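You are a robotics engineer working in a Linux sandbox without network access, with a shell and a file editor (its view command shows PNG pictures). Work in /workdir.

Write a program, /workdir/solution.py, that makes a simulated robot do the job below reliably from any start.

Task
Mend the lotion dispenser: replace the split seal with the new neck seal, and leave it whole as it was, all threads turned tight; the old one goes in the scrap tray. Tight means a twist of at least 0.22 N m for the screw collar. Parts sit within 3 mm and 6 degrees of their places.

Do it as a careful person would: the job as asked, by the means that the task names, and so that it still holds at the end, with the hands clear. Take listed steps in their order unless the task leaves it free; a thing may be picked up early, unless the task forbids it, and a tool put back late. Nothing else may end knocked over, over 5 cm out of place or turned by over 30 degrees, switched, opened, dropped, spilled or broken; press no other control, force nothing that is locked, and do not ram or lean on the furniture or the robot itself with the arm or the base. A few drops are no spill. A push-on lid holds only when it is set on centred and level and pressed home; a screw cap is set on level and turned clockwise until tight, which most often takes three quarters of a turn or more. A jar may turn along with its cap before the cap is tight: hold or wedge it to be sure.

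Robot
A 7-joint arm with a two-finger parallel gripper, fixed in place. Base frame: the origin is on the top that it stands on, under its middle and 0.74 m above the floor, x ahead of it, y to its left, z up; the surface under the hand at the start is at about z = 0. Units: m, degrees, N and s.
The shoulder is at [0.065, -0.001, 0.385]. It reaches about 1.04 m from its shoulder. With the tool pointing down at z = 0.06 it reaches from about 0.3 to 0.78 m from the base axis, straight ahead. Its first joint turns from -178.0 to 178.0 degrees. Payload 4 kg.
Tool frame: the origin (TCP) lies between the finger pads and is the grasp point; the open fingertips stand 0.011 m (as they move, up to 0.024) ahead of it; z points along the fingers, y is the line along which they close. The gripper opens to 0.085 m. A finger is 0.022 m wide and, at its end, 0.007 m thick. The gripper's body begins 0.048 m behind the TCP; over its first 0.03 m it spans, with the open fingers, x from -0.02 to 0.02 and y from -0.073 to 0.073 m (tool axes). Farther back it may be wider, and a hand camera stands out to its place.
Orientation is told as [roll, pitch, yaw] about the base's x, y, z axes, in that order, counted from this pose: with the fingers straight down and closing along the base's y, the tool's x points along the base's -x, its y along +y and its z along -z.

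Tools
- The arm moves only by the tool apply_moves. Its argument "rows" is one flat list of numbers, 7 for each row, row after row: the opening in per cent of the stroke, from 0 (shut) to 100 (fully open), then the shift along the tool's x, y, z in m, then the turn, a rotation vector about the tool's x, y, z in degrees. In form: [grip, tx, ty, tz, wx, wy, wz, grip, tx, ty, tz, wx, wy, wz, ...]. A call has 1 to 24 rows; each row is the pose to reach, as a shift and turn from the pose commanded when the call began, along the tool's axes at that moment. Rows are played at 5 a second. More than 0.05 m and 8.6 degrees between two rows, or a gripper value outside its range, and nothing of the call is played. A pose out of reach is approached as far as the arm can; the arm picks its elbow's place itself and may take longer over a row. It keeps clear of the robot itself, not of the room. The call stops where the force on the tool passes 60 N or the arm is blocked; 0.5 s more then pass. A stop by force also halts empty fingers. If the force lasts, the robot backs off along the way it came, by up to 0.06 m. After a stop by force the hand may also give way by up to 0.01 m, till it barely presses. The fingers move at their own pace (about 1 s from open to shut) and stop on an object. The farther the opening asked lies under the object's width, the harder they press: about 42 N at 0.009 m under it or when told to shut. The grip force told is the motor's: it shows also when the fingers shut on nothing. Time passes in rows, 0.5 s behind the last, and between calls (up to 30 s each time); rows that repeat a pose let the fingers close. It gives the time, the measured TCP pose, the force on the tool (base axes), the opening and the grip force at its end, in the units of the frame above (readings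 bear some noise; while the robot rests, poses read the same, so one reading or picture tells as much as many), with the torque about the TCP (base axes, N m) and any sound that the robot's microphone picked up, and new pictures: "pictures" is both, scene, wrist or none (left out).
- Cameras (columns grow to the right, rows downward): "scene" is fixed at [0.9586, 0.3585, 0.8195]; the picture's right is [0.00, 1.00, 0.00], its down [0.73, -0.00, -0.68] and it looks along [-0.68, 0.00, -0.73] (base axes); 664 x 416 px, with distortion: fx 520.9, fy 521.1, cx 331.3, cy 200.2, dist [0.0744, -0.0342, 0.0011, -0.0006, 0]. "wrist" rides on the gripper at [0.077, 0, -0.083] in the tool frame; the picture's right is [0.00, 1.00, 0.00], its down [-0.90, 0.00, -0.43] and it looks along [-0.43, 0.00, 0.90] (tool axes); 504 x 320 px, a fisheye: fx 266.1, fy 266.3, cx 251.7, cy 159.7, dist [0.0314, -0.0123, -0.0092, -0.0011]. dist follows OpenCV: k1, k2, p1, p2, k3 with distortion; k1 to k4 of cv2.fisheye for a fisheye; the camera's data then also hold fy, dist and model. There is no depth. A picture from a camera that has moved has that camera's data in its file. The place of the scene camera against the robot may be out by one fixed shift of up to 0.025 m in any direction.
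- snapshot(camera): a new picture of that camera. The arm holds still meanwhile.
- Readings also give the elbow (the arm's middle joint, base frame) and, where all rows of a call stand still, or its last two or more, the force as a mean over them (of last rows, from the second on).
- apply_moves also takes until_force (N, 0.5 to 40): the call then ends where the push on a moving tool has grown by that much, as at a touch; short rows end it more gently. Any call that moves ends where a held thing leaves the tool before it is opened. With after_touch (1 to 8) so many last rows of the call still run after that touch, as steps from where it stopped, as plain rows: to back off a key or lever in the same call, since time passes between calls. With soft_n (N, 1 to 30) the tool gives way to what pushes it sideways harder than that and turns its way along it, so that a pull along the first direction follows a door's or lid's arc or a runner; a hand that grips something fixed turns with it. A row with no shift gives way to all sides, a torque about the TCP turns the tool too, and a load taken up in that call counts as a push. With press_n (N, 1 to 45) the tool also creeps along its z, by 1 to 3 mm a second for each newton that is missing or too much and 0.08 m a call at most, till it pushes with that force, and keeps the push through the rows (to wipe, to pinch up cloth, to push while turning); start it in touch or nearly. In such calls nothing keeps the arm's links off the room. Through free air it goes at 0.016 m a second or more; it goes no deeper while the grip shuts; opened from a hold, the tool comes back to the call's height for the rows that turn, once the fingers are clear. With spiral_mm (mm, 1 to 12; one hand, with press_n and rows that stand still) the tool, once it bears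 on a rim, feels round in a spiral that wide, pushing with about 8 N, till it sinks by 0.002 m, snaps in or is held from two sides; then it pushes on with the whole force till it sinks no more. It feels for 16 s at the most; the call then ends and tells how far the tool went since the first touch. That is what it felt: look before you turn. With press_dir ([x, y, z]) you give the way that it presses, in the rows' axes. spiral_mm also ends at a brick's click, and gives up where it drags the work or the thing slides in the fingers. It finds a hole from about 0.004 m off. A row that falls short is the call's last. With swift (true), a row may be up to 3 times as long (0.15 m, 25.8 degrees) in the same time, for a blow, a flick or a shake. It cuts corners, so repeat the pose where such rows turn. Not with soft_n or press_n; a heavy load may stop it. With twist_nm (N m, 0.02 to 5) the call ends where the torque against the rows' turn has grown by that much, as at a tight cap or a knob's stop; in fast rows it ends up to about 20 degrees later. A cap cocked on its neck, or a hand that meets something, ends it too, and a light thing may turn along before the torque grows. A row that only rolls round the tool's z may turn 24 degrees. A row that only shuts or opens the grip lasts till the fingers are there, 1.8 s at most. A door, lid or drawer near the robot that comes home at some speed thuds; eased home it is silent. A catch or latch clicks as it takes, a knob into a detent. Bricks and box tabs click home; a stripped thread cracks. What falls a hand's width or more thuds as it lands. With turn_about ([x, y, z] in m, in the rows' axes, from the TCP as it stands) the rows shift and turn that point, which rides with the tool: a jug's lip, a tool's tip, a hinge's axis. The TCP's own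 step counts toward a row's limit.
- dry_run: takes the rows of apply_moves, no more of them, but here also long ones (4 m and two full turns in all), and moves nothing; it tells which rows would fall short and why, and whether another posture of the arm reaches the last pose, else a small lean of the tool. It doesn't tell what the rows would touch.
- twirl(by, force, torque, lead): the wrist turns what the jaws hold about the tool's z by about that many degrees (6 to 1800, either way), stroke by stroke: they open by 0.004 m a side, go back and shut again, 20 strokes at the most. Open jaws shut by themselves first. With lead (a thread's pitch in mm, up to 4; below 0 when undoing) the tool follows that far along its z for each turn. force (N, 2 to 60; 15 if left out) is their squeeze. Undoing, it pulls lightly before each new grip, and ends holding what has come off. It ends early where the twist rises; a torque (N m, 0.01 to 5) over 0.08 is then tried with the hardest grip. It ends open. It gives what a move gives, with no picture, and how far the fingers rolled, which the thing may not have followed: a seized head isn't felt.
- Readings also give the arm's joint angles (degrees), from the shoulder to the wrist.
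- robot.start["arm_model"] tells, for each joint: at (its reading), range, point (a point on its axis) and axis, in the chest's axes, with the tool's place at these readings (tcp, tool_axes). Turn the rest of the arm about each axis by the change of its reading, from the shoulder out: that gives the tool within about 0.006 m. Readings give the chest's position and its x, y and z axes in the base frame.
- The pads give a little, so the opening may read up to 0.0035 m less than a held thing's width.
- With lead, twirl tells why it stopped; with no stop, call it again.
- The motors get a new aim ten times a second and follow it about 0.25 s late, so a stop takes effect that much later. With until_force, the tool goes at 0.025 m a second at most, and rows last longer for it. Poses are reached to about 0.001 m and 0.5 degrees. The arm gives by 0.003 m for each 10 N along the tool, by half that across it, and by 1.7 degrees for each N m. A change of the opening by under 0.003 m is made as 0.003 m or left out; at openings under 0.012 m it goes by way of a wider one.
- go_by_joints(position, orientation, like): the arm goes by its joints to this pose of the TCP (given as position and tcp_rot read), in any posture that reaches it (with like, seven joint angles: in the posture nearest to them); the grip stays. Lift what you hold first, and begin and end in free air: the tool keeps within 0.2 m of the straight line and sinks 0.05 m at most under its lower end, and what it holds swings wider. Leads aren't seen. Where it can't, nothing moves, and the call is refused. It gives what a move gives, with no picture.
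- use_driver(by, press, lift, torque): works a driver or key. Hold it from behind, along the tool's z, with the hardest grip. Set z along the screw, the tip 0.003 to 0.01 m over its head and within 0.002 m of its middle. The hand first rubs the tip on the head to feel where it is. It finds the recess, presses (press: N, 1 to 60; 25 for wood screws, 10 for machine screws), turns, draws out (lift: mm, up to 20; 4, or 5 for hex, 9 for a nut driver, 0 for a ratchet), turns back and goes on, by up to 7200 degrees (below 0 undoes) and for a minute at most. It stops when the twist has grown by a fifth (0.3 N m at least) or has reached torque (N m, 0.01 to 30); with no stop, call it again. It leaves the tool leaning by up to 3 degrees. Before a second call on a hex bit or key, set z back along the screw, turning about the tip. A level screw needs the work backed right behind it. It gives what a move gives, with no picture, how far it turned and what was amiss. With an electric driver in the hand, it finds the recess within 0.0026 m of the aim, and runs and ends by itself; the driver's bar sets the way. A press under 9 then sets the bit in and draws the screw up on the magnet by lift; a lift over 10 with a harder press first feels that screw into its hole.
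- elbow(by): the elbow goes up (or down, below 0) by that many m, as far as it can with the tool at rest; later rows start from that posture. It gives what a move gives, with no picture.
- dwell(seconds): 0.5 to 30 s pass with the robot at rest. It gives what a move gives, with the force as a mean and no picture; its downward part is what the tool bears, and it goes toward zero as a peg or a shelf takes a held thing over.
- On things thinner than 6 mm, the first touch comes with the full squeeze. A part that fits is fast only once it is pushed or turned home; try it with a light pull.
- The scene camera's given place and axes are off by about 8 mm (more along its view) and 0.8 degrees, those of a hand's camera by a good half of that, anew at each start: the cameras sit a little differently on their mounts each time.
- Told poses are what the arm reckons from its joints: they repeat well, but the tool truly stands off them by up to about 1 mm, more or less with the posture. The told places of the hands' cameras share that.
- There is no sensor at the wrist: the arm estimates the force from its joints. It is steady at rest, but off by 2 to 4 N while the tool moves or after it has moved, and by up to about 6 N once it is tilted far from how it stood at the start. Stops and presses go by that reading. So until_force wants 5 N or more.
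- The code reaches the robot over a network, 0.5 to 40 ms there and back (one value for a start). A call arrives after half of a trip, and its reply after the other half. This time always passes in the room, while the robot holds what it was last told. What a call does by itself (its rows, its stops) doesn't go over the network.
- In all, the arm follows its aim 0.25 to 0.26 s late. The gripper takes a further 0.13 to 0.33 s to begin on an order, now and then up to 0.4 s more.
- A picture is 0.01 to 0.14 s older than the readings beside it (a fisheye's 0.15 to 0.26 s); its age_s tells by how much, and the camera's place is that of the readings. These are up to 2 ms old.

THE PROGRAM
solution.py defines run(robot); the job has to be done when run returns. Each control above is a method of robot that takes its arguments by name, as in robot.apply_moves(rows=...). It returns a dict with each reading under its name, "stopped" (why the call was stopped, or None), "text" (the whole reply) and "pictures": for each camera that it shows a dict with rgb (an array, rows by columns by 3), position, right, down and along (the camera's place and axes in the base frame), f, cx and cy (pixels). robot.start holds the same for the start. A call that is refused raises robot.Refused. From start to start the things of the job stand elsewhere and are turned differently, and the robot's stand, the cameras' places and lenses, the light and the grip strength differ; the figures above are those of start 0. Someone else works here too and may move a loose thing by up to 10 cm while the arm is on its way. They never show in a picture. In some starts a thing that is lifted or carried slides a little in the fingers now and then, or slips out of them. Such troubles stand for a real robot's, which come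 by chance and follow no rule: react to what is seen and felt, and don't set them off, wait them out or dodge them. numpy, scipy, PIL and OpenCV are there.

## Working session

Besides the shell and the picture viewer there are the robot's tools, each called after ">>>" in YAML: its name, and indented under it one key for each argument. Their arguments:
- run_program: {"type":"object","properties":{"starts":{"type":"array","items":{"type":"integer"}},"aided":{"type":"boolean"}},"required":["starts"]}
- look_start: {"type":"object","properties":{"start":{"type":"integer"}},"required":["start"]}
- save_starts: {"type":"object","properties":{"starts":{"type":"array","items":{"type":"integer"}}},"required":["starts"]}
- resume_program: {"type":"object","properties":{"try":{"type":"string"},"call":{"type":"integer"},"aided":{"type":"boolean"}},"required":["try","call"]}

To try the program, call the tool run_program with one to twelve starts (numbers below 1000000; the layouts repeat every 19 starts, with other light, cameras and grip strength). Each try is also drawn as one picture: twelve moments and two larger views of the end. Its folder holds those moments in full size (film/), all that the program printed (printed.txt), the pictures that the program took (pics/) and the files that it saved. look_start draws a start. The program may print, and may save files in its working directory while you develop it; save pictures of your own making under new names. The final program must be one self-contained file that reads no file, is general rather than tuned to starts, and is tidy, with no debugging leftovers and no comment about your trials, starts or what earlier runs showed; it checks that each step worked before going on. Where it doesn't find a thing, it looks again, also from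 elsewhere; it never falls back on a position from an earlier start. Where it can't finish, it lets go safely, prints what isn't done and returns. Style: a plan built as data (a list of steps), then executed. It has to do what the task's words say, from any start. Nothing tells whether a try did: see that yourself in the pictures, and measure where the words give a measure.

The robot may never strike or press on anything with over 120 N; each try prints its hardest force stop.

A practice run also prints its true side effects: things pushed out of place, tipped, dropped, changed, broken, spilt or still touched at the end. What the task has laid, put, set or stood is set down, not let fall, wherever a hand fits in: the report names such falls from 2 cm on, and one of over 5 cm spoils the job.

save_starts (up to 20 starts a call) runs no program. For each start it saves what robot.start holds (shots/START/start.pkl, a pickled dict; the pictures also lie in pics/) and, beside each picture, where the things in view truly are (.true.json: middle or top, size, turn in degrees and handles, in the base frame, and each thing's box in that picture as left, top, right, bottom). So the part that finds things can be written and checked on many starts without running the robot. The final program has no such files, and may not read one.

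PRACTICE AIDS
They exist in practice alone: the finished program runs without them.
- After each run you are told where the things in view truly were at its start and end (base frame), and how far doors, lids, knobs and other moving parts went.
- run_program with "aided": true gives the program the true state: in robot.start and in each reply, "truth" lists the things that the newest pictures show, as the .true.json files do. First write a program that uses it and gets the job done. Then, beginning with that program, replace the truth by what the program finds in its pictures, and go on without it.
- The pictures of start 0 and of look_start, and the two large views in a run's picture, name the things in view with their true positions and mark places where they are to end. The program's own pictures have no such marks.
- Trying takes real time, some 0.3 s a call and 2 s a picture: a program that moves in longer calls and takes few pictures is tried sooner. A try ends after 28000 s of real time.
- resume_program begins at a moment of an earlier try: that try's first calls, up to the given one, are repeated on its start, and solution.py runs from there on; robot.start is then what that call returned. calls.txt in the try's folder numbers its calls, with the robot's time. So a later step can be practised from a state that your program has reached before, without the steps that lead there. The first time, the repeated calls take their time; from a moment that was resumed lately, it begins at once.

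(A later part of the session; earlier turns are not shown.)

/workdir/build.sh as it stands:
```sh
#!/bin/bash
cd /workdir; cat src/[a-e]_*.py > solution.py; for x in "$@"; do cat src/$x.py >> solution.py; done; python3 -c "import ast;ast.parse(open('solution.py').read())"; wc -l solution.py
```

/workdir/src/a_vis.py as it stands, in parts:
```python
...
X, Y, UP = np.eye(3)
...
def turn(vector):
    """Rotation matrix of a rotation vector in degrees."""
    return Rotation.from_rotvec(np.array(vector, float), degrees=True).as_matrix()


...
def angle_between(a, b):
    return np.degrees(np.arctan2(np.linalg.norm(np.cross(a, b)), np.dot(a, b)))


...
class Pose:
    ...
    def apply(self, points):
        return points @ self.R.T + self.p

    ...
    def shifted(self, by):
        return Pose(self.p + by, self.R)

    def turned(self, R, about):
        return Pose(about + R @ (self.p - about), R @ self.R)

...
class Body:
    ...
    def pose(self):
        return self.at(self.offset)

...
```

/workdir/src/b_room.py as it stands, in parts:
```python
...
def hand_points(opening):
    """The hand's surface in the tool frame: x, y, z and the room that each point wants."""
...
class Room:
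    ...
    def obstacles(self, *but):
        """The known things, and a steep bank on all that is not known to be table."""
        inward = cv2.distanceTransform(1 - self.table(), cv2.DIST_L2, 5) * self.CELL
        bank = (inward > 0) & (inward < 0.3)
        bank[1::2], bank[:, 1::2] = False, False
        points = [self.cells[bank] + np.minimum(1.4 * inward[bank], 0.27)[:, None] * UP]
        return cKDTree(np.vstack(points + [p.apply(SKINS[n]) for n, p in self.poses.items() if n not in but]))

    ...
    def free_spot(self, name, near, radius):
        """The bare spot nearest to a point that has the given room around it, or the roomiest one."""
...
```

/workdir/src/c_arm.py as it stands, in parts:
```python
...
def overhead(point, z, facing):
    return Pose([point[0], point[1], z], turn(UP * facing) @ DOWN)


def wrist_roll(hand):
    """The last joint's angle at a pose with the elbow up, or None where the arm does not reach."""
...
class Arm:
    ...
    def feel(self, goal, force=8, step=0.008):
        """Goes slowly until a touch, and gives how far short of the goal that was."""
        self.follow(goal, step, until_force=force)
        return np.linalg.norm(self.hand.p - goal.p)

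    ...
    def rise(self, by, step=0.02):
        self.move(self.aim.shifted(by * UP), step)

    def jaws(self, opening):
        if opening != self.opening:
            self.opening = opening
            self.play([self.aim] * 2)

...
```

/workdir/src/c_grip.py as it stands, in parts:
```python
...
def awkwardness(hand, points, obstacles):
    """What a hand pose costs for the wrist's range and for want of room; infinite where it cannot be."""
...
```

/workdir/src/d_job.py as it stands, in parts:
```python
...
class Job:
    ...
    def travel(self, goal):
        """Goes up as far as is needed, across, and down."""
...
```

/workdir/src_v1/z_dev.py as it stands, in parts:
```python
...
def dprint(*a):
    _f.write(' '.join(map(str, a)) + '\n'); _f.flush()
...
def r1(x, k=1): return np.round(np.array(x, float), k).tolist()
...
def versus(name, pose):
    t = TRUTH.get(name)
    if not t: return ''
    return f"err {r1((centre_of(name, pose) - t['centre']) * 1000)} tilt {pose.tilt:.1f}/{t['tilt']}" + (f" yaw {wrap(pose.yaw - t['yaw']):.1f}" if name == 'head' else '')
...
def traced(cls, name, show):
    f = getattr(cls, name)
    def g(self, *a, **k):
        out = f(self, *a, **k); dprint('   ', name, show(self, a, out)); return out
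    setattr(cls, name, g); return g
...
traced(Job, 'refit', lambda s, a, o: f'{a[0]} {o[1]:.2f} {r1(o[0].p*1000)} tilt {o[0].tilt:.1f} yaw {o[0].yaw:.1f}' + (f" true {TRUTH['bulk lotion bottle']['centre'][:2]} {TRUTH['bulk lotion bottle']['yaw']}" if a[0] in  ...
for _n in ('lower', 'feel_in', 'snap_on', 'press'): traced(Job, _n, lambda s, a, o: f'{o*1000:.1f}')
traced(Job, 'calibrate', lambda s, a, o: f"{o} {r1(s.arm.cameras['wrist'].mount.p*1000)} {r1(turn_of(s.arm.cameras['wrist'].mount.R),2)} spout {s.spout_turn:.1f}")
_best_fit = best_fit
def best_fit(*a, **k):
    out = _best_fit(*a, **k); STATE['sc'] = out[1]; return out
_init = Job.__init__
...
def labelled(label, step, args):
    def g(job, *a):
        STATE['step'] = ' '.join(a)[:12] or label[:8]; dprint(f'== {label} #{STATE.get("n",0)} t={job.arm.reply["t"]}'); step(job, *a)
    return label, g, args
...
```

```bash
        """Looks at a point from about a height above it. Gives None where the hand cannot get a view."""
        points, obstacles = hand_points(self.arm.opening), self.room.obstacles()
        across = np.cross(unit((point - SHOULDER) * [1, 1, 0]), UP)
        for above in np.arange(height, max(height, 0.3) + 0.01, 0.03):
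            for lean in (0, 15, -15, 30, -30, 45):
                hand = overhead(point, point[2] + above, bearing(point) + facing).turned(turn(across * lean), point)
                if wrist_roll(hand) is not None and min(gap(hand, points, obstacles)) > 0.015:
                    self.travel(hand)
                    return self.look()
        return None

    def sweep(self, around):
        """Views from high up, near a point first and then from all round the bottle."""
        bottle = self.room.poses['bottle'].p
        aside = (around - bottle) * [1, 1, 0]
        spots = [bottle + unit(aside) * min(np.linalg.norm(aside), 0.18)]
        spots += [bottle + 0.18 * turn(UP * (bearing(bottle) + angle)) @ X for angle in (0, -90, 90, 180)]
        for spot in spots:
            for facing in (0, 90, -90):
                view = self.look_at(spot, HIGH - 0.04, facing)
                if view:
                    yield view

    def dispenser_places(self):
        """Places to try for the dispenser: from the scene camera first, then from the hand's."""
        view = View(self.robot.start['pictures']['scene'], self.arm.cameras['scene'])
        view.learn_grey()
        yield from candidates('dispenser', [view], 1.3)[:2]
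        for angle in (0, 35, 70, -35, -70):
            self.arm.settle(overhead(SHOULDER + 0.45 * turn(UP * angle) @ X, HIGH + 0.04, angle))
            yield from candidates('dispenser', [self.arm.look()], 1.2)[:1]
            yield from candidates('dispenser', [self.arm.look('scene')], 1.6)[:1]

    def survey(self):
        """Finds the dispenser and the things around it, and learns how the hand's camera sits."""
        arm = self.arm
        arm.move(arm.aim.shifted(UP * max(HIGH - arm.aim.p[2], 0)))
        for place in self.dispenser_places():
            if wrist_roll(overhead(place, HIGH, bearing(place))) is None:
                continue
            arm.settle(overhead(place, HIGH, bearing(place)))
            view = arm.look()
            view.learn_grey()
            near = [p for p in candidates('dispenser', [view], 1.2) if np.linalg.norm(p - place) < 0.12]
            if near and self.calibrate(near[0], view):
                return
            arm.rise(max(HIGH - arm.aim.p[2], 0))
        raise Trouble('the dispenser is not to be seen')

    def calibrate(self, place, first):
        """Looks at the dispenser from several sides and fits it and the camera's mount together."""
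        arm, room, views = self.arm, self.room, [first]
        first.camera.mount = Pose()
        collar = Body('collar', upright(place, SEATS['collar']), on_table(15))
        fit([collar], views, (6, 4, 3, 2))
        heads = [Body('head', upright(collar.pose.p, SEATS['head'], yaw), on_table(3, 10)) for yaw in range(0, 360, 15)]
        head, score = best_fit(heads, views, [Body('collar', collar.pose)], (3, 2, 1))
        if score < LIKELY:
            return False
        bodies = [collar, Body('head', head.pose, on_table(15, 10))]
        for facing, height in ((-90, 0.31), (90, 0.31), (90, 0.24), (-90, 0.24), (0, 0.24)):
            arm.move(overhead(collar.pose.p, height, bearing(place) + facing))
            views.append(arm.look())
            fit(bodies, views, (7, 5, 3, 2), calibrate=True)
        for spot in candidates('stand', views, 2.0)[:1]:
            bodies.append(Body('stand', upright(spot), on_table(8)))
        fit(bodies, views, (3, 2, 1.5, 1, 0.8, 0.8, 0.8), calibrate=True)
        if min(match(body, views, bodies) for body in bodies[:2]) < SURE:
            return False
        room.poses = {body.name: body.pose for body in bodies}
        for name in ('old seal', 'pump', 'neck', 'nest', 'bottle'):
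            room.poses[name] = upright(collar.pose.p, SEATS.get(name, 0), room.poses['head'].yaw)
        for name in ('bottle', 'nest'):
            room.poses[name], _ = self.refit(name, views, on_table(0.3, 8))
        self.spout_turn = wrap(room.poses['head'].yaw - room.poses['bottle'].yaw)
        for view in views:
            room.note_table(view)
        for name in ('stand', 'tray', 'new seal'):
            if name not in room.poses:
                self.find(name, views)
        return True

    def spot(self, name, views):
        """Looks for an upright thing on the table in these views."""
        for place in candidates(name, views, 1.0):
            guesses = [Body(name, upright(place, 0, yaw), on_table(8, 15 * (name == 'tray')))
                       for yaw in (range(0, 180, 30) if name == 'tray' else [0])]
            body, score = best_fit(guesses, views, self.others(name))
            if score > LIKELY:
                self.room.poses[name] = body.pose
                return True
        return False

    def find(self, name, views):
        """Finds an upright thing, looking from other places too if need be."""
        around = self.room.poses.get(name, self.room.poses['bottle']).p
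        if not (self.spot(name, views) or any(self.spot(name, [view]) for view in self.sweep(around))):
            raise Trouble(f'the {name} is not to be seen')

    def lose(self, name):
        """Stops trusting what is known of a part's pose."""
        if name in self.room.poses:
            self.last_seen = self.room.poses.pop(name).p

    def search(self, name):
        """Finds a part that has been moved or has fallen, in whatever way it lies."""
        self.arm.jaws(STROKE)
        for view in self.sweep(self.last_seen):
            groups = self.room.sightings(name, view) + self.fallen_back(name)
            fits = [best_fit([Body(name, pose, (5, 5, 1, 4, 4, 10), pivot=SKINS[name].mean(0)) for pose in poses],
                             [view], self.others(name), (3, 2, 1.5, 1)) for poses in groups]
            for index in np.argsort([-score for _, score in fits])[:2]:
                if fits[index][1] > LIKELY and self.inspect(name, groups[index], view):
                    return
        raise Trouble(f'the {name} is not to be seen')

    def fallen_back(self, name):
        """Groups of poses that a part has if it is back on the bottle or in the stand."""
        poses = self.room.poses
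        yaws = range(0, 360, 20 if name == 'head' else 360)
        seats = [[upright(poses['neck'].p, SEATS[name] + high, yaw) for high in (0, 0.008) for yaw in yaws]]
        return seats + [[upright(poses['stand'].p, STAND_TOP)]] * (name == 'pump')

    def inspect(self, name, poses, first):
        """Looks closely at a place from three sides and takes the pose that is borne out best, if any is."""
        point, others = middle(name, poses[0]), self.others(name)
        views = [view for view in (self.look_at(point, 0.1, facing) for facing in (-100, 0, 100)) if view]
        floor, ray = poses[0].apply(SKINS[name])[:, 2].min(), first.eye.p - point
        best = LIKELY, None
        for high in (0, 0.012, 0.024) if floor < 0.01 else (0,):
            for pose in poses:
                body = Body(name, pose.shifted(ray * high / ray[2]), (8, 8, 8, 15, 15, 15), pivot=SKINS[name].mean(0))
                fit([body, *others], views + [first], (6, 4, 3, 2, 1.5, 1, 0.8))
                above = (body.pose.apply(SKINS[name])[:, 2].min() - floor) / MM
                score = match(body, views, others) - 0.25 * ramp(-above, 1, 6) - 0.08 * ramp(above, 1.5, 6)
                if score > best[0]:
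                    best = score, body.pose
            if best[0] > 0.75:
                break
        if best[1]:
            self.room.poses[name] = best[1]
        return best[1] is not None

    def measure(self, name, view):
        """A part's pose near the known one: at the known height and tilt if the picture bears that out."""
        yaw = 8 * (name == 'head' or 10 < self.room.poses[name].tilt < 170)
        level, score = self.refit(name, [view], on_table(4, yaw))
        free, free_score = self.refit(name, [view], (4, 4, 3, 4, 4, yaw), level)
        off = abs(free.p[2] - level.p[2]) > 0.003 or angle_between(free.axis, level.axis) > 5
        return (free, free_score) if off and free_score > score + 0.05 else (level, score)

    def locate(self, name, where=None):
        """Goes over a part and measures it, searching if it is not where it was. Gives the hand pose that takes it."""
        room = self.room
        for _ in range(5):
            searched = name not in room.poses
            if searched:
                self.search(name)
            before, hand = room.poses[name], self.choose_grip(name, where)
            self.arm.jaws(PARTS[name].open)
            self.travel(hand.shifted(-APPROACH * hand.axis))
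            pose, score = self.measure(name, self.look())
            if score < (LIKELY - 0.1 if searched else SURE):
                self.lose(name)
                continue
            room.poses[name] = pose
            again = self.choose_grip(name, where, hand)
            if np.linalg.norm(pose.p - before.p) < 0.01:
                self.travel(again.shifted(-APPROACH * again.axis))
                return again
        raise Trouble(f'the {name} cannot be made out')

    def check_hold(self):
        """Measures how the held part sits in the fingers now."""
        name, part, arm = self.held, PARTS[self.held], self.arm
        view = self.look()
        if not arm.gripping:
            raise Trouble(f'the {name} is not in the fingers')
        shape, yaw = 'squeezed ' + name if 'seal' in name else name, 10 * (name == 'head')
        near = [(0, 0, tilt, 0) for tilt in (0, -6, 6, -12, 12)] + [(0, 4, 0, 0)] + [(0, 0, 0, -14), (0, 0, 0, 14)] * (yaw > 0)
        far = [(x, z, tilt, 0) for x in (-5, 0, 5) for z in (0, 5, 10) for tilt in range(-42, 43, 7)]
        best = 0.0, None
        for offsets in (near, far):
            for index, (x, z, tilt, twist) in enumerate(offsets):
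                hold = self.hold if offsets is near and index == 0 else self.first_hold
                body = Body(shape, arm.hand * hold.inverse(), (3, 0.6, 3, 0.8, 10, yaw), arm.hand.R, part.middle * UP)
                body.offset = np.array([x, 0, z, 0, tilt, twist], float)
                score = best_fit([body], [view])[1] + 0.03 * (hold is self.hold and not (x or z or tilt or twist))
                if score > best[0]:
                    best = score, body.pose
            if best[0] > SURE:
                break
        if best[0] > LIKELY - 0.1:
            self.hold = best[1].inverse() * arm.hand

    # ------------------------------------------------------------ planning

    def goal(self, name, where):
        """The stops at which a part is where it is to go."""
        poses = self.room.poses
        if where == 'table':
            spot = self.room.free_spot(name, poses['bottle'].p, 0.095)
            return [Stop(where, upright(spot), 30, 0.0)]
        if where == 'stand':
            return [Stop(where, upright(poses['stand'].p, STAND_TOP), 55, 0.0)]
        if where == 'tray':
            return [Stop(where, resting(name, up, upright(poses['tray'].p, TRAY_FLOOR).p), 35, 0.0) for up in (UP, -UP)]
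        host = {'new seal': 'neck', 'pump': 'new seal', 'collar': 'pump', 'head': 'pump'}[name]
        seat = upright(poses[host].p, THREAD_START if name == 'collar' else SEATS[name], poses['bottle'].yaw + self.spout_turn)
        return [Stop(where, seat, 25, 0.0)]

    def stages(self, name, where):
        """Groups of stops for a part, the most wanted first: its goal, then places where it can be gripped anew."""
        if where:
            yield self.goal(name, where)
        if name == 'pump' and where != 'stand':
            yield self.goal(name, 'stand')
        spot = self.room.free_spot(name, self.room.poses['bottle'].p, 0.13)
        ups = [np.array(up, float) for up in RESTS[name]]
        ups += [up * [-1, 1, 1] for up in ups if up[0] and name != 'head']
        for level in (1, 0, -1):
            yield [Stop('table', resting(name, up, spot), MOST_LEAN, 0.013) for up in ups if round(up[2]) == level]

    def choose_grip(self, name, where, near=None):
        """The hand pose that takes a part so that it can go to the most wanted stop."""
        pose = self.room.poses[name]
        around = self.room.around(name, pose)
        if name == 'collar' and self.on_thread(pose):
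            return overhead(pose.p, pose.p[2] + PARTS[name].tcp, bearing(pose.p))
        for stops in self.stages(name, where):
            plans = [plan_grip(name, pose, around, stop, self.room.around(name, stop.pose), near) for stop in stops]
            cost, hand = min(plans, key=lambda plan: plan[0], default=(np.inf, None))
            if hand:
                return hand
        raise Trouble(f'the hand cannot get at the {name}')

    def choose_stop(self, where):
        """The most wanted stop to which the held part can go as it is held, and the hand pose there."""
        name = self.held
        for stops in self.stages(name, where):
            plans = [(*hand_for(name, stop, self.hold, self.room.around(name, stop.pose)), stop) for stop in stops]
            cost, hand, stop = min(plans, key=lambda plan: plan[0], default=(np.inf, None, None))
            if hand:
                return stop, hand
        raise Trouble(f'the {name} cannot be set down as it is held')

    def on_thread(self, pose):
        off = pose.p - upright(self.room.poses['neck'].p, SEATS['collar']).p
        return np.linalg.norm(off[:2]) < 0.005 and abs(off[2]) < 0.01 and pose.tilt < 7

    def travel(self, goal):
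        """Goes up as far as is needed, across, and down."""
        arm, points = self.arm, hand_points(self.arm.opening)
        if self.held:
            skin = self.hold.local(SKINS[self.held][::4])
            points = np.vstack([points, np.c_[skin, np.zeros(len(skin))]])
        obstacles, start = self.room.obstacles(), arm.aim
        lowest = max(start.p[2], goal.p[2])
        wanted = min(0.008, *(min(gap(pose, points, obstacles)) - 0.003 for pose in (start, goal)))
        for level in np.arange(lowest, max(lowest, HIGH) + 0.01, 0.02):
            first, last = (pose.shifted(UP * (level - pose.p[2])) for pose in (start, goal))
            if all(min(gap(pose, points, obstacles)) > max(wanted, 0.001) for pose in arm.path(first, last, 0.02)):
                break
        try:
            for pose in (first, last):
                arm.move(pose)
        except OutOfReach:
            self.change_posture()
            arm.move(goal.shifted(UP * max(0.3 - goal.p[2], 0)))
        arm.move(goal)

    def change_posture(self):
        """Goes high over the bottle and untwists the arm there."""
        arm, bottle = self.arm, self.room.poses['bottle'].p
        arm.follow(arm.aim.shifted(UP * max(HIGH + 0.04 - arm.aim.p[2], 0)), 0.035)
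        arm.settle(overhead(bottle, HIGH + 0.04, bearing(bottle)))

    # ------------------------------------------------------------ handling

    def reach_in(self, hand):
        if self.arm.feel(hand) > 0.003:
            raise Trouble('the fingers met something on the way in')

    def take(self, name, where):
        """Takes a part from wherever it is, pulling or unscrewing it off the bottle."""
        arm, part = self.arm, PARTS[name]
        hand = self.locate(name, where)
        pose = squared(name, self.room.poses[name], -hand.R[:, 1])
        self.reach_in(hand)
        self.hold = self.first_hold = pose.inverse() * arm.hand
        if name == 'collar' and self.on_thread(pose):
            self.unscrew()
        arm.jaws(part.shut)
        self.lose(name)
        self.held = name
        if not arm.gripping:
            raise Trouble(f'the fingers have missed the {name}')
        arm.rise(0.016, 0.004)
        arm.rise(CLEAR[name] - 0.01 if pose.p[2] > 0.09 else 0.015)
        self.check_hold()

    def unscrew(self):
        for _ in range(2):
            self.arm.twirl(by=-900, force=40, lead=-3)
            if 'come off' in self.arm.stopped:
                return
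        raise Trouble('the collar does not come off')

    def put(self, where):
        """Carries the held part to its goal or to a stage on the way, lowers it by feel and lets go. Gives the stop."""
        arm, name = self.arm, self.held
        stop, hand = self.choose_stop(where)
        if stop.where == 'tray':
            self.check_tray(hand)
            stop, hand = self.choose_stop(where)
        clear = 0.035 if stop.where in ('table', 'tray') else CLEAR[name]
        for _ in range(3):
            self.travel(hand.shifted(UP * (clear + 0.005)))
            self.check_hold()
            before, hand = hand, hand_for(name, stop, self.hold, self.room.around(name, stop.pose), hand)[1]
            if hand is None:
                raise Trouble(f'the {name} has slid too far in the fingers')
            if np.linalg.norm(turn_of(before.R.T @ hand.R)) < 8:
                break
        arm.move(hand.shifted(UP * clear))
        arm.heard = ''
        high = self.lower(hand)
        if high > 0.0025 and stop.where in ('bottle', 'stand') and name != 'new seal':
            high = self.feel_in(hand, 22 if name == 'head' else 9)
        if name == 'head' and stop.where == 'bottle':
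            high = self.snap_on(hand)
        if high > 0.006:
            arm.rise(clear - high, 0.008)
            self.room.blocked += [stop.pose.p] * (stop.where == 'table')
            raise Trouble(f'the {name} does not go down into its place')
        self.held, self.room.poses[name] = None, (hand * self.hold.inverse() if stop.where == 'table' else stop.pose)
        if stop.where == 'table':
            self.room.poses[name] = self.room.poses[name].shifted(UP * (stop.pose.p[2] - self.room.poses[name].p[2]))
        arm.jaws(PARTS[name].open)
        arm.back_off(APPROACH)
        return stop

    def check_tray(self, hand):
        self.travel(hand.shifted(UP * 0.15))
        view = self.look()
        pose, score = self.refit('tray', [view], on_table(8, 8))
        if score > LIKELY:
            self.room.poses['tray'] = pose
        else:
            self.find('tray', [view])

    def lower(self, hand):
        """Lowers the held part until it bears; gives how far it is still above its place."""
        if self.arm.feel(hand.shifted(0.012 * UP), 6) < 0.002:
            self.arm.feel(hand.shifted(-0.001 * UP), 6, 0.002)
        return self.arm.hand.p[2] - hand.p[2]

    def feel_in(self, hand, force):
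        arm = self.arm
        arm.play([arm.aim] * 3, press_n=force, spiral_mm=3, press_dir=(arm.aim.R.T @ -UP).tolist())
        return arm.hand.p[2] - hand.p[2]

    def snap_on(self, hand):
        arm = self.arm
        for _ in range(8):
            if 'snap' in arm.heard or arm.hand.p[2] < hand.p[2] - 0.003 or arm.reply['contact_force'][2] > 30:
                break
            arm.play([arm.aim.shifted(-0.002 * UP)] * 2)
        high = arm.hand.p[2] - hand.p[2]
        arm.move(arm.hand.shifted(0.0005 * UP))
        return high

    def press(self, name, opening, top, force):
        """Presses a part home with the fingertips."""
        arm, pose = self.arm, self.room.poses[name]
        hand = overhead(pose.p, top + fingertip(opening), bearing(pose.p))
        arm.move(hand.shifted(0.03 * UP))
        arm.jaws(opening)
        arm.feel(hand.shifted(-0.012 * UP), force, 0.002)
        arm.move(hand.shifted(0.04 * UP), 0.02)
        arm.jaws(PARTS[name].open)

    def check_place(self, name, where):
        """Sees that a part that was let go stands in its place."""
        place = self.room.poses[name]
        if where == 'bottle' and name == 'new seal':
            self.press(name, 0.030, SEATS[name] + 0.016, 12)
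        elif where == 'bottle' and name == 'head' and 'snap' not in self.arm.heard:
            self.press(name, 0.0, SEATS[name] + 0.022, 25)
        pose, score = self.measure(name, self.look())
        if score < SURE:
            self.lose(name)
            self.search(name)
            pose = self.room.poses[name]
        self.room.poses[name] = pose
        off, room = pose.p - place.p, {'table': 0.03, 'tray': 0.018}.get(where, 0.004)
        if np.linalg.norm(off[:2]) > room:
            raise Trouble(f'the {name} is not where it was put')
        if angle_between(pose.axis, place.axis) > 5 or abs(off[2]) > 0.003:
            raise Trouble(f'the {name} does not sit level in its place')
        if name == 'head' and where == 'bottle' and abs(wrap(pose.yaw - place.yaw)) > 3.5:
            raise Trouble('the spout points another way than before')

    def recover(self, name):
        """After trouble: lets things come to rest, and frees the hand unless it still has the part."""
        arm = self.arm
        arm.wait(3)
        if self.held and arm.gripping:
            return
        self.held, self.last_seen = None, arm.hand.p
        self.lose(name)
        arm.jaws(max(arm.opening, PARTS[name].open))
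        arm.follow(arm.aim.shifted(-APPROACH * arm.aim.axis), 0.02)

    # ------------------------------------------------------------ steps

    def bring(self, name, where):
        """Brings a part to its goal. One that lies the wrong way up is stood up stage by stage."""
        failures = 0
        for _ in range(12):
            try:
                if not self.held:
                    failures = 0
                    self.take(name, where)
                stop = self.put(where if failures < 2 else None)
                if stop.where == where and (where != 'table' or stop.pose.tilt < 1):
                    return self.check_place(name, where)
                self.lose(name)
            except Lost:
                raise
            except Trouble as trouble:
                print(f'  {name}: {trouble}')
                failures += 1
                self.recover(name)
        raise Trouble(f'the {name} did not get to the {where}')

    def look_at_neck(self):
        for facing in (0, 70, -70):
            view = self.look_at(self.room.poses['neck'].p + 0.133 * UP, 0.07, facing)
            pose, score = self.refit('neck', [view], on_table(3))
            if score > LIKELY - 0.1:
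                self.room.poses['neck'] = pose
                return
        raise Trouble('the open neck cannot be made out')

    def tighten(self):
        arm, room = self.arm, self.room
        for _ in range(4):
            hand = self.locate('collar')
            if not self.on_thread(room.poses['collar']):
                self.bring('collar', 'bottle')
                continue
            self.reach_in(hand)
            arm.twirl(by=1000, force=25, torque=TIGHTENING_TORQUE, lead=3)
            tight = 'torque asked for' in arm.stopped
            arm.opening = arm.width
            arm.jaws(PARTS['collar'].open)
            arm.rise(0.075)
            axis = room.poses['collar'].p
            views = [self.look_at(upright(axis, 0.14).p, 0.085, facing) for facing in (-60, 60)]
            pose, score = self.refit('collar', views, (3, 3, 4, 3, 3, 0), upright(axis, SEATS['collar'] + 0.003))
            down = score > LIKELY and pose.p[2] < SEATS['collar'] + 0.0025 and pose.tilt < 4
            room.poses['collar'] = pose
            if tight and down:
                room.poses['collar'], _ = self.refit('collar', views, on_table(3), upright(pose.p, SEATS['collar']))
                axis, yaw = room.poses['collar'].p, room.poses['bottle'].yaw
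                room.poses['bottle'], _ = self.refit('bottle', views, on_table(0.3, 3), upright(axis, 0, yaw))
                room.poses['pump'], _ = self.refit('pump', views, on_table(0.7), upright(axis, SEATS['pump']))
                return
            print('  collar: it is not yet down and tight')
            if tight:
                self.bring('collar', 'bottle')
        raise Trouble('the collar does not get tight')

    def stand_clear(self):
        """Sets down what is still held, and lifts the hand away."""
        arm = self.arm
        for _ in range(3):
            if self.held and arm.gripping:
                with suppress(Trouble):
                    self.put(None)
        if self.held and arm.gripping:
            arm.feel(arm.aim.shifted(-arm.aim.p[2] * UP), 6)
        arm.jaws(max(arm.opening, 0.07))
        arm.follow(arm.aim.shifted(UP * max(HIGH - 0.04 - arm.aim.p[2], 0)), 0.035)


PLAN = [
    ('find the things', Job.survey, ()),
    ('pull the head off', Job.bring, ('head', 'table')),
    ('unscrew the collar', Job.bring, ('collar', 'table')),
    ('lift the pump into its stand', Job.bring, ('pump', 'stand')),
    ('put the split seal in the scrap tray', Job.bring, ('old seal', 'tray')),
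    ('look at the open neck', Job.look_at_neck, ()),
    ('fit the new seal', Job.bring, ('new seal', 'bottle')),
    ('put the pump back', Job.bring, ('pump', 'bottle')),
    ('set the collar on', Job.bring, ('collar', 'bottle')),
    ('turn the collar tight', Job.tighten, ()),
    ('press the head on', Job.bring, ('head', 'bottle')),
]


def run(robot):
    job = Job(robot)
    for index, (label, step, arguments) in enumerate(PLAN):
        try:
            step(job, *arguments)
        except Trouble as trouble:
            print(f'Stopped: {trouble}. Not done: ' + '; '.join(entry[0] for entry in PLAN[index:]) + '.')
            break
    else:
        print('The dispenser is mended.')
    with suppress(Trouble):
        job.stand_clear()
E
python3 - <<'E'
s=open('/workdir/src/a_vis.py').read()
s=s.replace("from functools import lru_cache\n","from contextlib import suppress\nfrom functools import lru_cache\n")
open('/workdir/src/a_vis.py','w').write(s)
s=open('/workdir/src/b_room.py').read()
s=s.replace("return sorted(groups, key=lambda group: -group[0])","return groups")
open('/workdir/src/b_room.py','w').write(s)
s=open('/workdir/src/a_vis.py').read()
s=s.replace("groups.append((float(top.max()), poses[:6]))","groups.append(poses[:6])").replace("""For each place that looks like the part,
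    gives how much so and the poses that it may have there.""","""For each place that looks like the part,
    gives the poses that it may have there.""")
open('/workdir/src/a_vis.py','w').write(s)
s=open('/workdir/src/c_arm.py').read()
s=s.replace('''def bearing(point):''','''class Lost(Trouble):
    """A thing has been looked for everywhere in vain."""


def bearing(point):''')
s=s.replace('''        """Goes through free air."""
        for _ in range(2):
''','''        """Goes through free air."""
        if np.linalg.norm(goal.p - self.aim.p) < 0.0003 and np.linalg.norm(turn_of(goal.R.T @ self.aim.R)) < 0.3:
            return
        for _ in range(2):
''')
open('/workdir/src/c_arm.py','w').write(s)
s=open('/workdir/src/d_job.py').read()
s=s.replace("raise Trouble(f'the {name} is not to be seen')","raise Lost(f'the {name} is not to be seen')")
open('/workdir/src/d_job.py','w').write(s)
s=open('/workdir/src/c_grip.py').read()
s=s.replace('''def plan_grip(name, pose, around, stop=None, around_stop=None):
    """The cheapest hand pose that takes a part at a pose and can bring it to a stop, and its cost."""
    ways, points = grips(name), hand_points(PARTS[name].open)
    base = ways.cost
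    if stop:
        lean, room = lean_and_room(name, stop.pose, ways.p, ways.R)
        drop = np.maximum(TIP_ROOM - room, 0)
        base = np.where((lean <= stop.lean) & (drop <= stop.drop), base + lean_cost(lean) + 4 * drop / MM, np.inf)
''','''def plan_grip(name, pose, around, stop, around_stop, near=None):
    """The cheapest hand pose that takes a part at a pose and can bring it to a stop, and its cost."""
    ways, points = grips(name), hand_points(PARTS[name].open)
    lean, room = lean_and_room(name, stop.pose, ways.p, ways.R)
    drop = np.maximum(TIP_ROOM - room, 0)
    base = np.where((lean <= stop.lean) & (drop <= stop.drop), ways.cost + lean_cost(lean) + 4 * drop / MM, np.inf)
''')
s=s.replace('''        if stop and cost < best[0]:
''','''        if near:
            cost += np.linalg.norm(turn_of(near.R.T @ spun.R @ hold.R)) / 6
        if cost < best[0]:
''')
s=s.replace('''            cost = awkwardness(spun, points, obstacles) + (abs(angle) / 12 if near else 0)
''','''            cost = lean_cost(lean) * 0 + awkwardness(spun, points, obstacles) + (abs(angle) / 12 if near else 0)
''').replace("lean_cost(lean) * 0 + ","")
open('/workdir/src/c_grip.py','w').write(s)
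E
cat > e16.py <<'E'
from dv import *
class R_:
    class Refused(Exception): pass
log=loadlog('017_start5'); V=[mkview(e) for e in log]
job=Job.__new__(Job); job.room=room=Room(); job.held=None; job.spout_turn=0
for v in V[:6]: v.camera=V[7].camera; room.note_table(v)
def show(name,where,pose=None):
    if pose is not None: room.poses[name]=pose
    pose=room.poses[name]; t0=time.time()
    try: h=job.choose_grip(name,where)
    except Trouble as e: print(name,e); return
    t1=time.time(); job.held=name; job.hold=squared(name,pose,-h.R[:,1]).inverse()*h; del room.poses[name]
    st,hp=job.choose_stop(where); job.held=None; room.poses[name]=pose
    f=lambda h:f"lean {angle_between(h.axis,-UP):.0f}{'U' if h.R[2,0]>0 else 'D'} roll {wrist_roll(h):.0f}"
    print(f"{name} tilt {pose.tilt:.0f} -> {where}: pick {f(h)} | {st.where} tilt {st.pose.tilt:.0f} {f(hp)} drop {((hp*job.hold.inverse()).p[2]-st.pose.p[2])*1000:.1f} | axis pt in hand {r1(job.hold.local(PARTS[name].middle*UP)*1000)} {t1-t0:.1f}s")
for i,name,where in((8,'head','table'),(12,'collar','table'),(16,'pump','stand'),(20,'old seal','tray'),(27,'new seal','bottle'),(31,'pump','bottle'),(35,'collar','bottle'),(41,'head','bottle')):
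    room.poses=dict(V[i].poses); show(name,where)
for i,name,where in((27,'new seal','bottle'),(31,'pump','bottle'),(35,'collar','bottle'),(41,'head','bottle')):
    room.poses=dict(V[i].poses); spot=room.poses['bottle'].apply(np.array([0.05,-0.2,0]))
    for up in RESTS[name]:
        for yaw in (0,100):
            if up is UP: continue
            show(name,where,resting(name,up,spot,yaw))
E
python3 e16.py
```

```text
head tilt 0 -> table: pick lean 0D roll -24 | table tilt 0 lean 0D roll -0 drop 0.0 | axis pt in hand [0.0, 0.0, 14.5] 0.5s
collar tilt 0 -> table: pick lean 0D roll -0 | table tilt 0 lean 0D roll 0 drop 0.0 | axis pt in hand [0.0, 0.0, 10.0] 0.0s
pump tilt 0 -> stand: pick lean 0D roll -0 | stand tilt 0 lean 0D roll 0 drop 0.0 | axis pt in hand [0.0, 0.0, 15.0] 0.2s
old seal tilt 0 -> tray: pick lean 5U roll 0 | tray tilt 0 lean 5U roll 32 drop -0.0 | axis pt in hand [-0.0, 0.0, 17.8] 0.6s
new seal tilt 0 -> bottle: pick lean 20U roll -0 | bottle tilt 0 lean 20U roll -0 drop 0.0 | axis pt in hand [-0.0, 0.0, 17.8] 0.4s
pump tilt 0 -> bottle: pick lean 0D roll -0 | bottle tilt 0 lean 0D roll -0 drop 0.0 | axis pt in hand [0.0, 0.0, 15.0] 0.2s
collar tilt 0 -> bottle: pick lean 0D roll 0 | bottle tilt 0 lean 0D roll 0 drop 0.0 | axis pt in hand [0.0, 0.0, 10.0] 0.2s
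head tilt 0 -> bottle: pick lean 0D roll -0 | bottle tilt 0 lean 0D roll -22 drop 0.0 | axis pt in hand [0.0, 0.0, 14.5] 0.0s
new seal tilt 90 -> bottle: pick lean 47U roll -32 | table tilt 0 lean 45D roll 2 drop 0.0 | axis pt in hand [3.0, -0.0, 17.8] 0.2s
new seal tilt 90 -> bottle: pick lean 40D roll -15 | table tilt 0 lean 50U roll -15 drop -0.0 | axis pt in hand [-3.0, -0.0, 17.8] 0.1s
new seal tilt 180 -> bottle: pick lean 45D roll -31 | table tilt 90 lean 45U roll -13 drop -0.0 | axis pt in hand [12.0, 0.0, 20.8] 0.3s
new seal tilt 180 -> bottle: pick lean 45D roll -31 | table tilt 90 lean 45U roll -13 drop -0.0 | axis pt in hand [12.0, 0.0, 20.8] 0.4s
pump tilt 79 -> bottle: pick lean 34U roll 9 | stand tilt 0 lean 45D roll 0 drop -0.0 | axis pt in hand [3.0, -0.0, 15.0] 0.2s
pump tilt 79 -> bottle: pick lean 58U roll 47 | bottle tilt 0 lean 25D roll 0 drop -0.0 | axis pt in hand [-3.0, -0.0, 18.0] 0.2s
collar tilt 90 -> bottle: pick lean 45U roll 1 | table tilt 0 lean 45D roll 17 drop 0.7 | axis pt in hand [-0.0, 0.0, 10.0] 0.1s
collar tilt 90 -> bottle: pick lean 40D roll -15 | table tilt 0 lean 50U roll 0 drop -0.0 | axis pt in hand [0.0, -0.0, 10.0] 0.1s
collar tilt 180 -> bottle: pick lean 40D roll -26 | table tilt 90 lean 50U roll 0 drop 0.0 | axis pt in hand [6.0, -0.0, 16.0] 0.3s
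collar tilt 180 -> bottle: pick lean 40D roll -26 | table tilt 90 lean 50U roll 0 drop 0.0 | axis pt in hand [6.0, -0.0, 16.0] 0.3s
head tilt 90 -> bottle: pick lean 45U roll 1 | table tilt 0 lean 45D roll -23 drop 13.0 | axis pt in hand [-12.0, 0.0, 14.5] 0.1s
head tilt 90 -> bottle: pick lean 4D roll -13 | table tilt 90 lean 4D roll 1 drop -0.0 | axis pt in hand [15.0, 0.0, 17.5] 0.1s
head tilt 90 -> bottle: pick lean 4D roll 24 | table tilt 90 lean 4D roll -1 drop -0.0 | axis pt in hand [15.0, 0.0, 17.5] 0.1s
head tilt 90 -> bottle: pick lean 45U roll -9 | table tilt 0 lean 45D roll -20 drop 13.0 | axis pt in hand [-12.0, -0.0, 14.5] 0.1s
head tilt 180 -> bottle: pick lean 65U roll 18 | table tilt 90 lean 36D roll -22 drop 12.7 | axis pt in hand [-15.0, -0.0, 20.5] 0.1s
head tilt 180 -> bottle: pick lean 65U roll -20 | table tilt 90 lean 36D roll 18 drop 12.7 | axis pt in hand [-15.0, -0.0, 20.5] 0.1s
```

```bash
cd /workdir && python3 - <<'E'
s=open('src/z_dev.py').read()
s=s.replace("for _n in ('lower', 'feel_in', 'snap_on', 'press')","for _n in ('lower', 'feel_in', 'snap_on')")
s=s.replace("_best_fit = best_fit\n","""def _h(h): return f"lean {angle_between(h.axis,-UP):.0f}{'U' if h.R[2,0]>0 else 'D'} roll {wrist_roll(h) or 0:.0f} at {r1(h.p*1000,0)}"
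traced(Job, 'choose_grip', lambda s, a, o: f'{a[0]} {_h(o)}')
traced(Job, 'choose_stop', lambda s, a, o: f'{o[0].where} tilt {o[0].pose.tilt:.0f} {_h(o[1])}')
traced(Job, 'inspect', lambda s, a, o: f'[{len(LOG)-1}] #{STATE["n"]} {a[0]} {o} ' + (f'{r1(s.room.poses[a[0]].p*1000)} tilt {s.room.poses[a[0]].tilt:.0f} {versus(a[0], s.room.poses[a[0]])}' if o else f'{r1(a[1][0].p*1000)}'))
traced(Job, 'change_posture', lambda s, a, o: '')
traced(Job, 'recover', lambda s, a, o: f'#{STATE["n"]} held {s.held} {r1(s.arm.hand.p*1000,0)}')
_best_fit = best_fit
""")
s=s.replace("""    out = _best_fit(*a, **k); STATE['sc'] = out[1]; return out""","""    out = _best_fit(*a, **k); STATE['sc'] = max(out[1], STATE.get('sc', 0)); return out
_ch = Job.check_hold
def check_hold(self):
    STATE['sc'] = 0; _ch(self)
Job.check_hold = check_hold""")
open('src/z_dev.py','w').write(s)
E
cat > src/y_touch.py <<'E'


def touch_test(job):
    arm = job.arm
    spot = job.room.free_spot('head', job.room.poses['bottle'].p, 0.16)
    arm.jaws(0.03)
    for lean in (-35, -45, -52, -60, 55, 66, 74, 82):
        hand = overhead(spot, 0.02, 0); hand = hand.turned(turn(Y * -lean), hand.p)
        pts = hand_points(0.03); obs = job.room.obstacles()
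        hand = hand.shifted(UP * (0.012 - hand.apply(pts[:, :3])[:, 2].min()))
        opts = [hand.turned(turn(UP * a), hand.p) for a in range(0, 360, 15)]
        hand = min(opts, key=lambda h: awkwardness(h, pts, obs))
        job.travel(hand.shifted(0.03 * UP))
        arm.feel(hand.shifted(-0.06 * UP), 6, 0.003)
        w = arm.hand.apply(pts[:, :3]); i = w[:, 2].argmin()
        dprint('TOUCH', lean, _h(arm.hand), arm.stopped[:30], 'model lowest', r1(w[i, 2] * 1000), r1(pts[i] * 1000), arm.reply['contact_force'], arm.reply['torque'], arm.reply['joint angles'])
        arm.rise(0.05)
PLAN = [PLAN[0], labelled('touch', touch_test, ())]
E
./build.sh z_dev y_touch
```

```text
1617 solution.py
```

>>> run_program:
  starts: [0]
  aided: true

```text
start 0: the program ran to its end; ended at 111 s after 58 calls; force stops 0; side effects: none; picture: runs/019_start0/film.png
truly, at the start (base frame, m): neck seal middle [0.49, 0.397, 0.008], turned -154.0 degrees; lotion pump middle [0.311, 0.325, 0.12], turned 45.0 degrees; screw collar middle [0.311, 0.325, 0.135], turned 45.0 degrees; pump head middle [0.325, 0.339, 0.189], turned 45.0 degrees; scrap top [0.538, 0.505, 0.004], turned 62.0 degrees; dispenser leaflet middle [0.289, 0.618, 0.133], turned 39.0 degrees; bulk lotion bottle middle [0.311, 0.325, 0.069], turned 45.0 degrees
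truly, at the end (base frame, m): neck seal middle [0.49, 0.397, 0.008], turned -154.0 degrees; lotion pump middle [0.311, 0.325, 0.12], turned 45.0 degrees; screw collar middle [0.311, 0.325, 0.135], turned 45.0 degrees; pump head middle [0.325, 0.339, 0.189], turned 45.0 degrees; scrap top [0.538, 0.505, 0.004], turned 62.0 degrees; bulk lotion bottle middle [0.311, 0.325, 0.069], turned 45.0 degrees
The dispenser is mended.
```

```bash
cd /workdir && cat runs/019_start0/dev.txt | grep -v '^    #' | cut -c1-260
```

```text
== find the things #0 t=0.0
    refit bottle 0.88 [311.5, 326.2, 0.0] tilt 0.0 yaw 44.9 true [0.311, 0.325] 45.0
    refit nest 0.54 [311.4, 326.3, 0.0] tilt 0.0 yaw 44.9
    calibrate True [2.5, 5.3, -7.0] [-0.46, 0.46, 0.08] spout -0.1
== touch #21 t=31.7
TOUCH -35 lean 35D roll 3 at [460.0, 176.0, 26.0] stopped in row 17: the force o model lowest -0.1 [11.0, -22.0, 23.7, 1.0] [0.6, -0.6, 2.3] [0.16, -0.05, 0.13] [30.7, 72.6, 11.2, 65.5, -7.3, 77.5, 9.9]
TOUCH -45 lean 45D roll 3 at [460.0, 174.0, 24.0] stopped in row 17: the force o model lowest -0.1 [11.0, -15.0, 23.7, 1.0] [1.9, -1.2, 2.0] [0.25, -0.08, 0.03] [29.6, 81.6, 10.9, 49.2, -6.0, 94.7, 8.7]
TOUCH -52 lean 52D roll -2 at [460.0, 176.0, 23.0] stopped in row 20: the force o model lowest -11.3 [98.0, -20.0, -70.0, 8.0] [0.0, 0.8, 1.0] [-0.23, -0.08, 0.05] [-7.0, 70.2, 3.9, 108.5, -81.4, 56.0, -1.0]
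TOUCH -60 lean 60D roll -2 at [461.0, 175.0, 33.0] stopped in row 3: the force on model lowest -16.9 [98.0, -20.0, -70.0, 8.0] [-0.2, 0.4, 0.0] [-0.06, -0.18, 0.08] [-11.5, 73.6, 2.1, 105.0, -77.3, 62.0, -1.1]
TOUCH 55 lean 55U roll 14 at [460.0, 175.0, 22.0] stopped in row 17: the force o model lowest -0.1 [-11.0, -22.0, 23.7, 1.0] [-0.2, -1.7, 0.1] [-0.05, -0.18, 0.0] [-35.6, 80.2, -29.6, 117.4, 84.2, -24.7, 21.0]
TOUCH 66 lean 66U roll 28 at [460.0, 175.0, 19.0] stopped in row 17: the force o model lowest -0.2 [-11.0, 22.0, 23.7, 1.0] [1.2, -2.0, -0.5] [0.24, -0.09, 0.21] [-39.7, 91.5, -24.9, 122.8, 66.3, -45.0, 44.2]
TOUCH 74 lean 74U roll 29 at [461.0, 175.0, 27.0] stopped in row 16: the force o model lowest 3.8 [-48.0, 0.0, -80.0, 12.0] [1.3, -1.1, 0.1] [0.02, -0.19, 0.21] [-47.1, 97.9, -28.2, 119.1, 78.4, -42.3, 41.0]
TOUCH 82 lean 82U roll 29 at [460.0, 175.0, 40.0] stopped in row 16: the force o model lowest 4.6 [-48.0, 0.0, -80.0, 12.0] [1.0, -1.8, -2.1] [0.17, -0.21, 0.22] [-50.3, 102.2, -28.1, 115.4, 90.6, -45.8, 34.3]
>> The dispenser is mended.
cpu 7 calls 58
```

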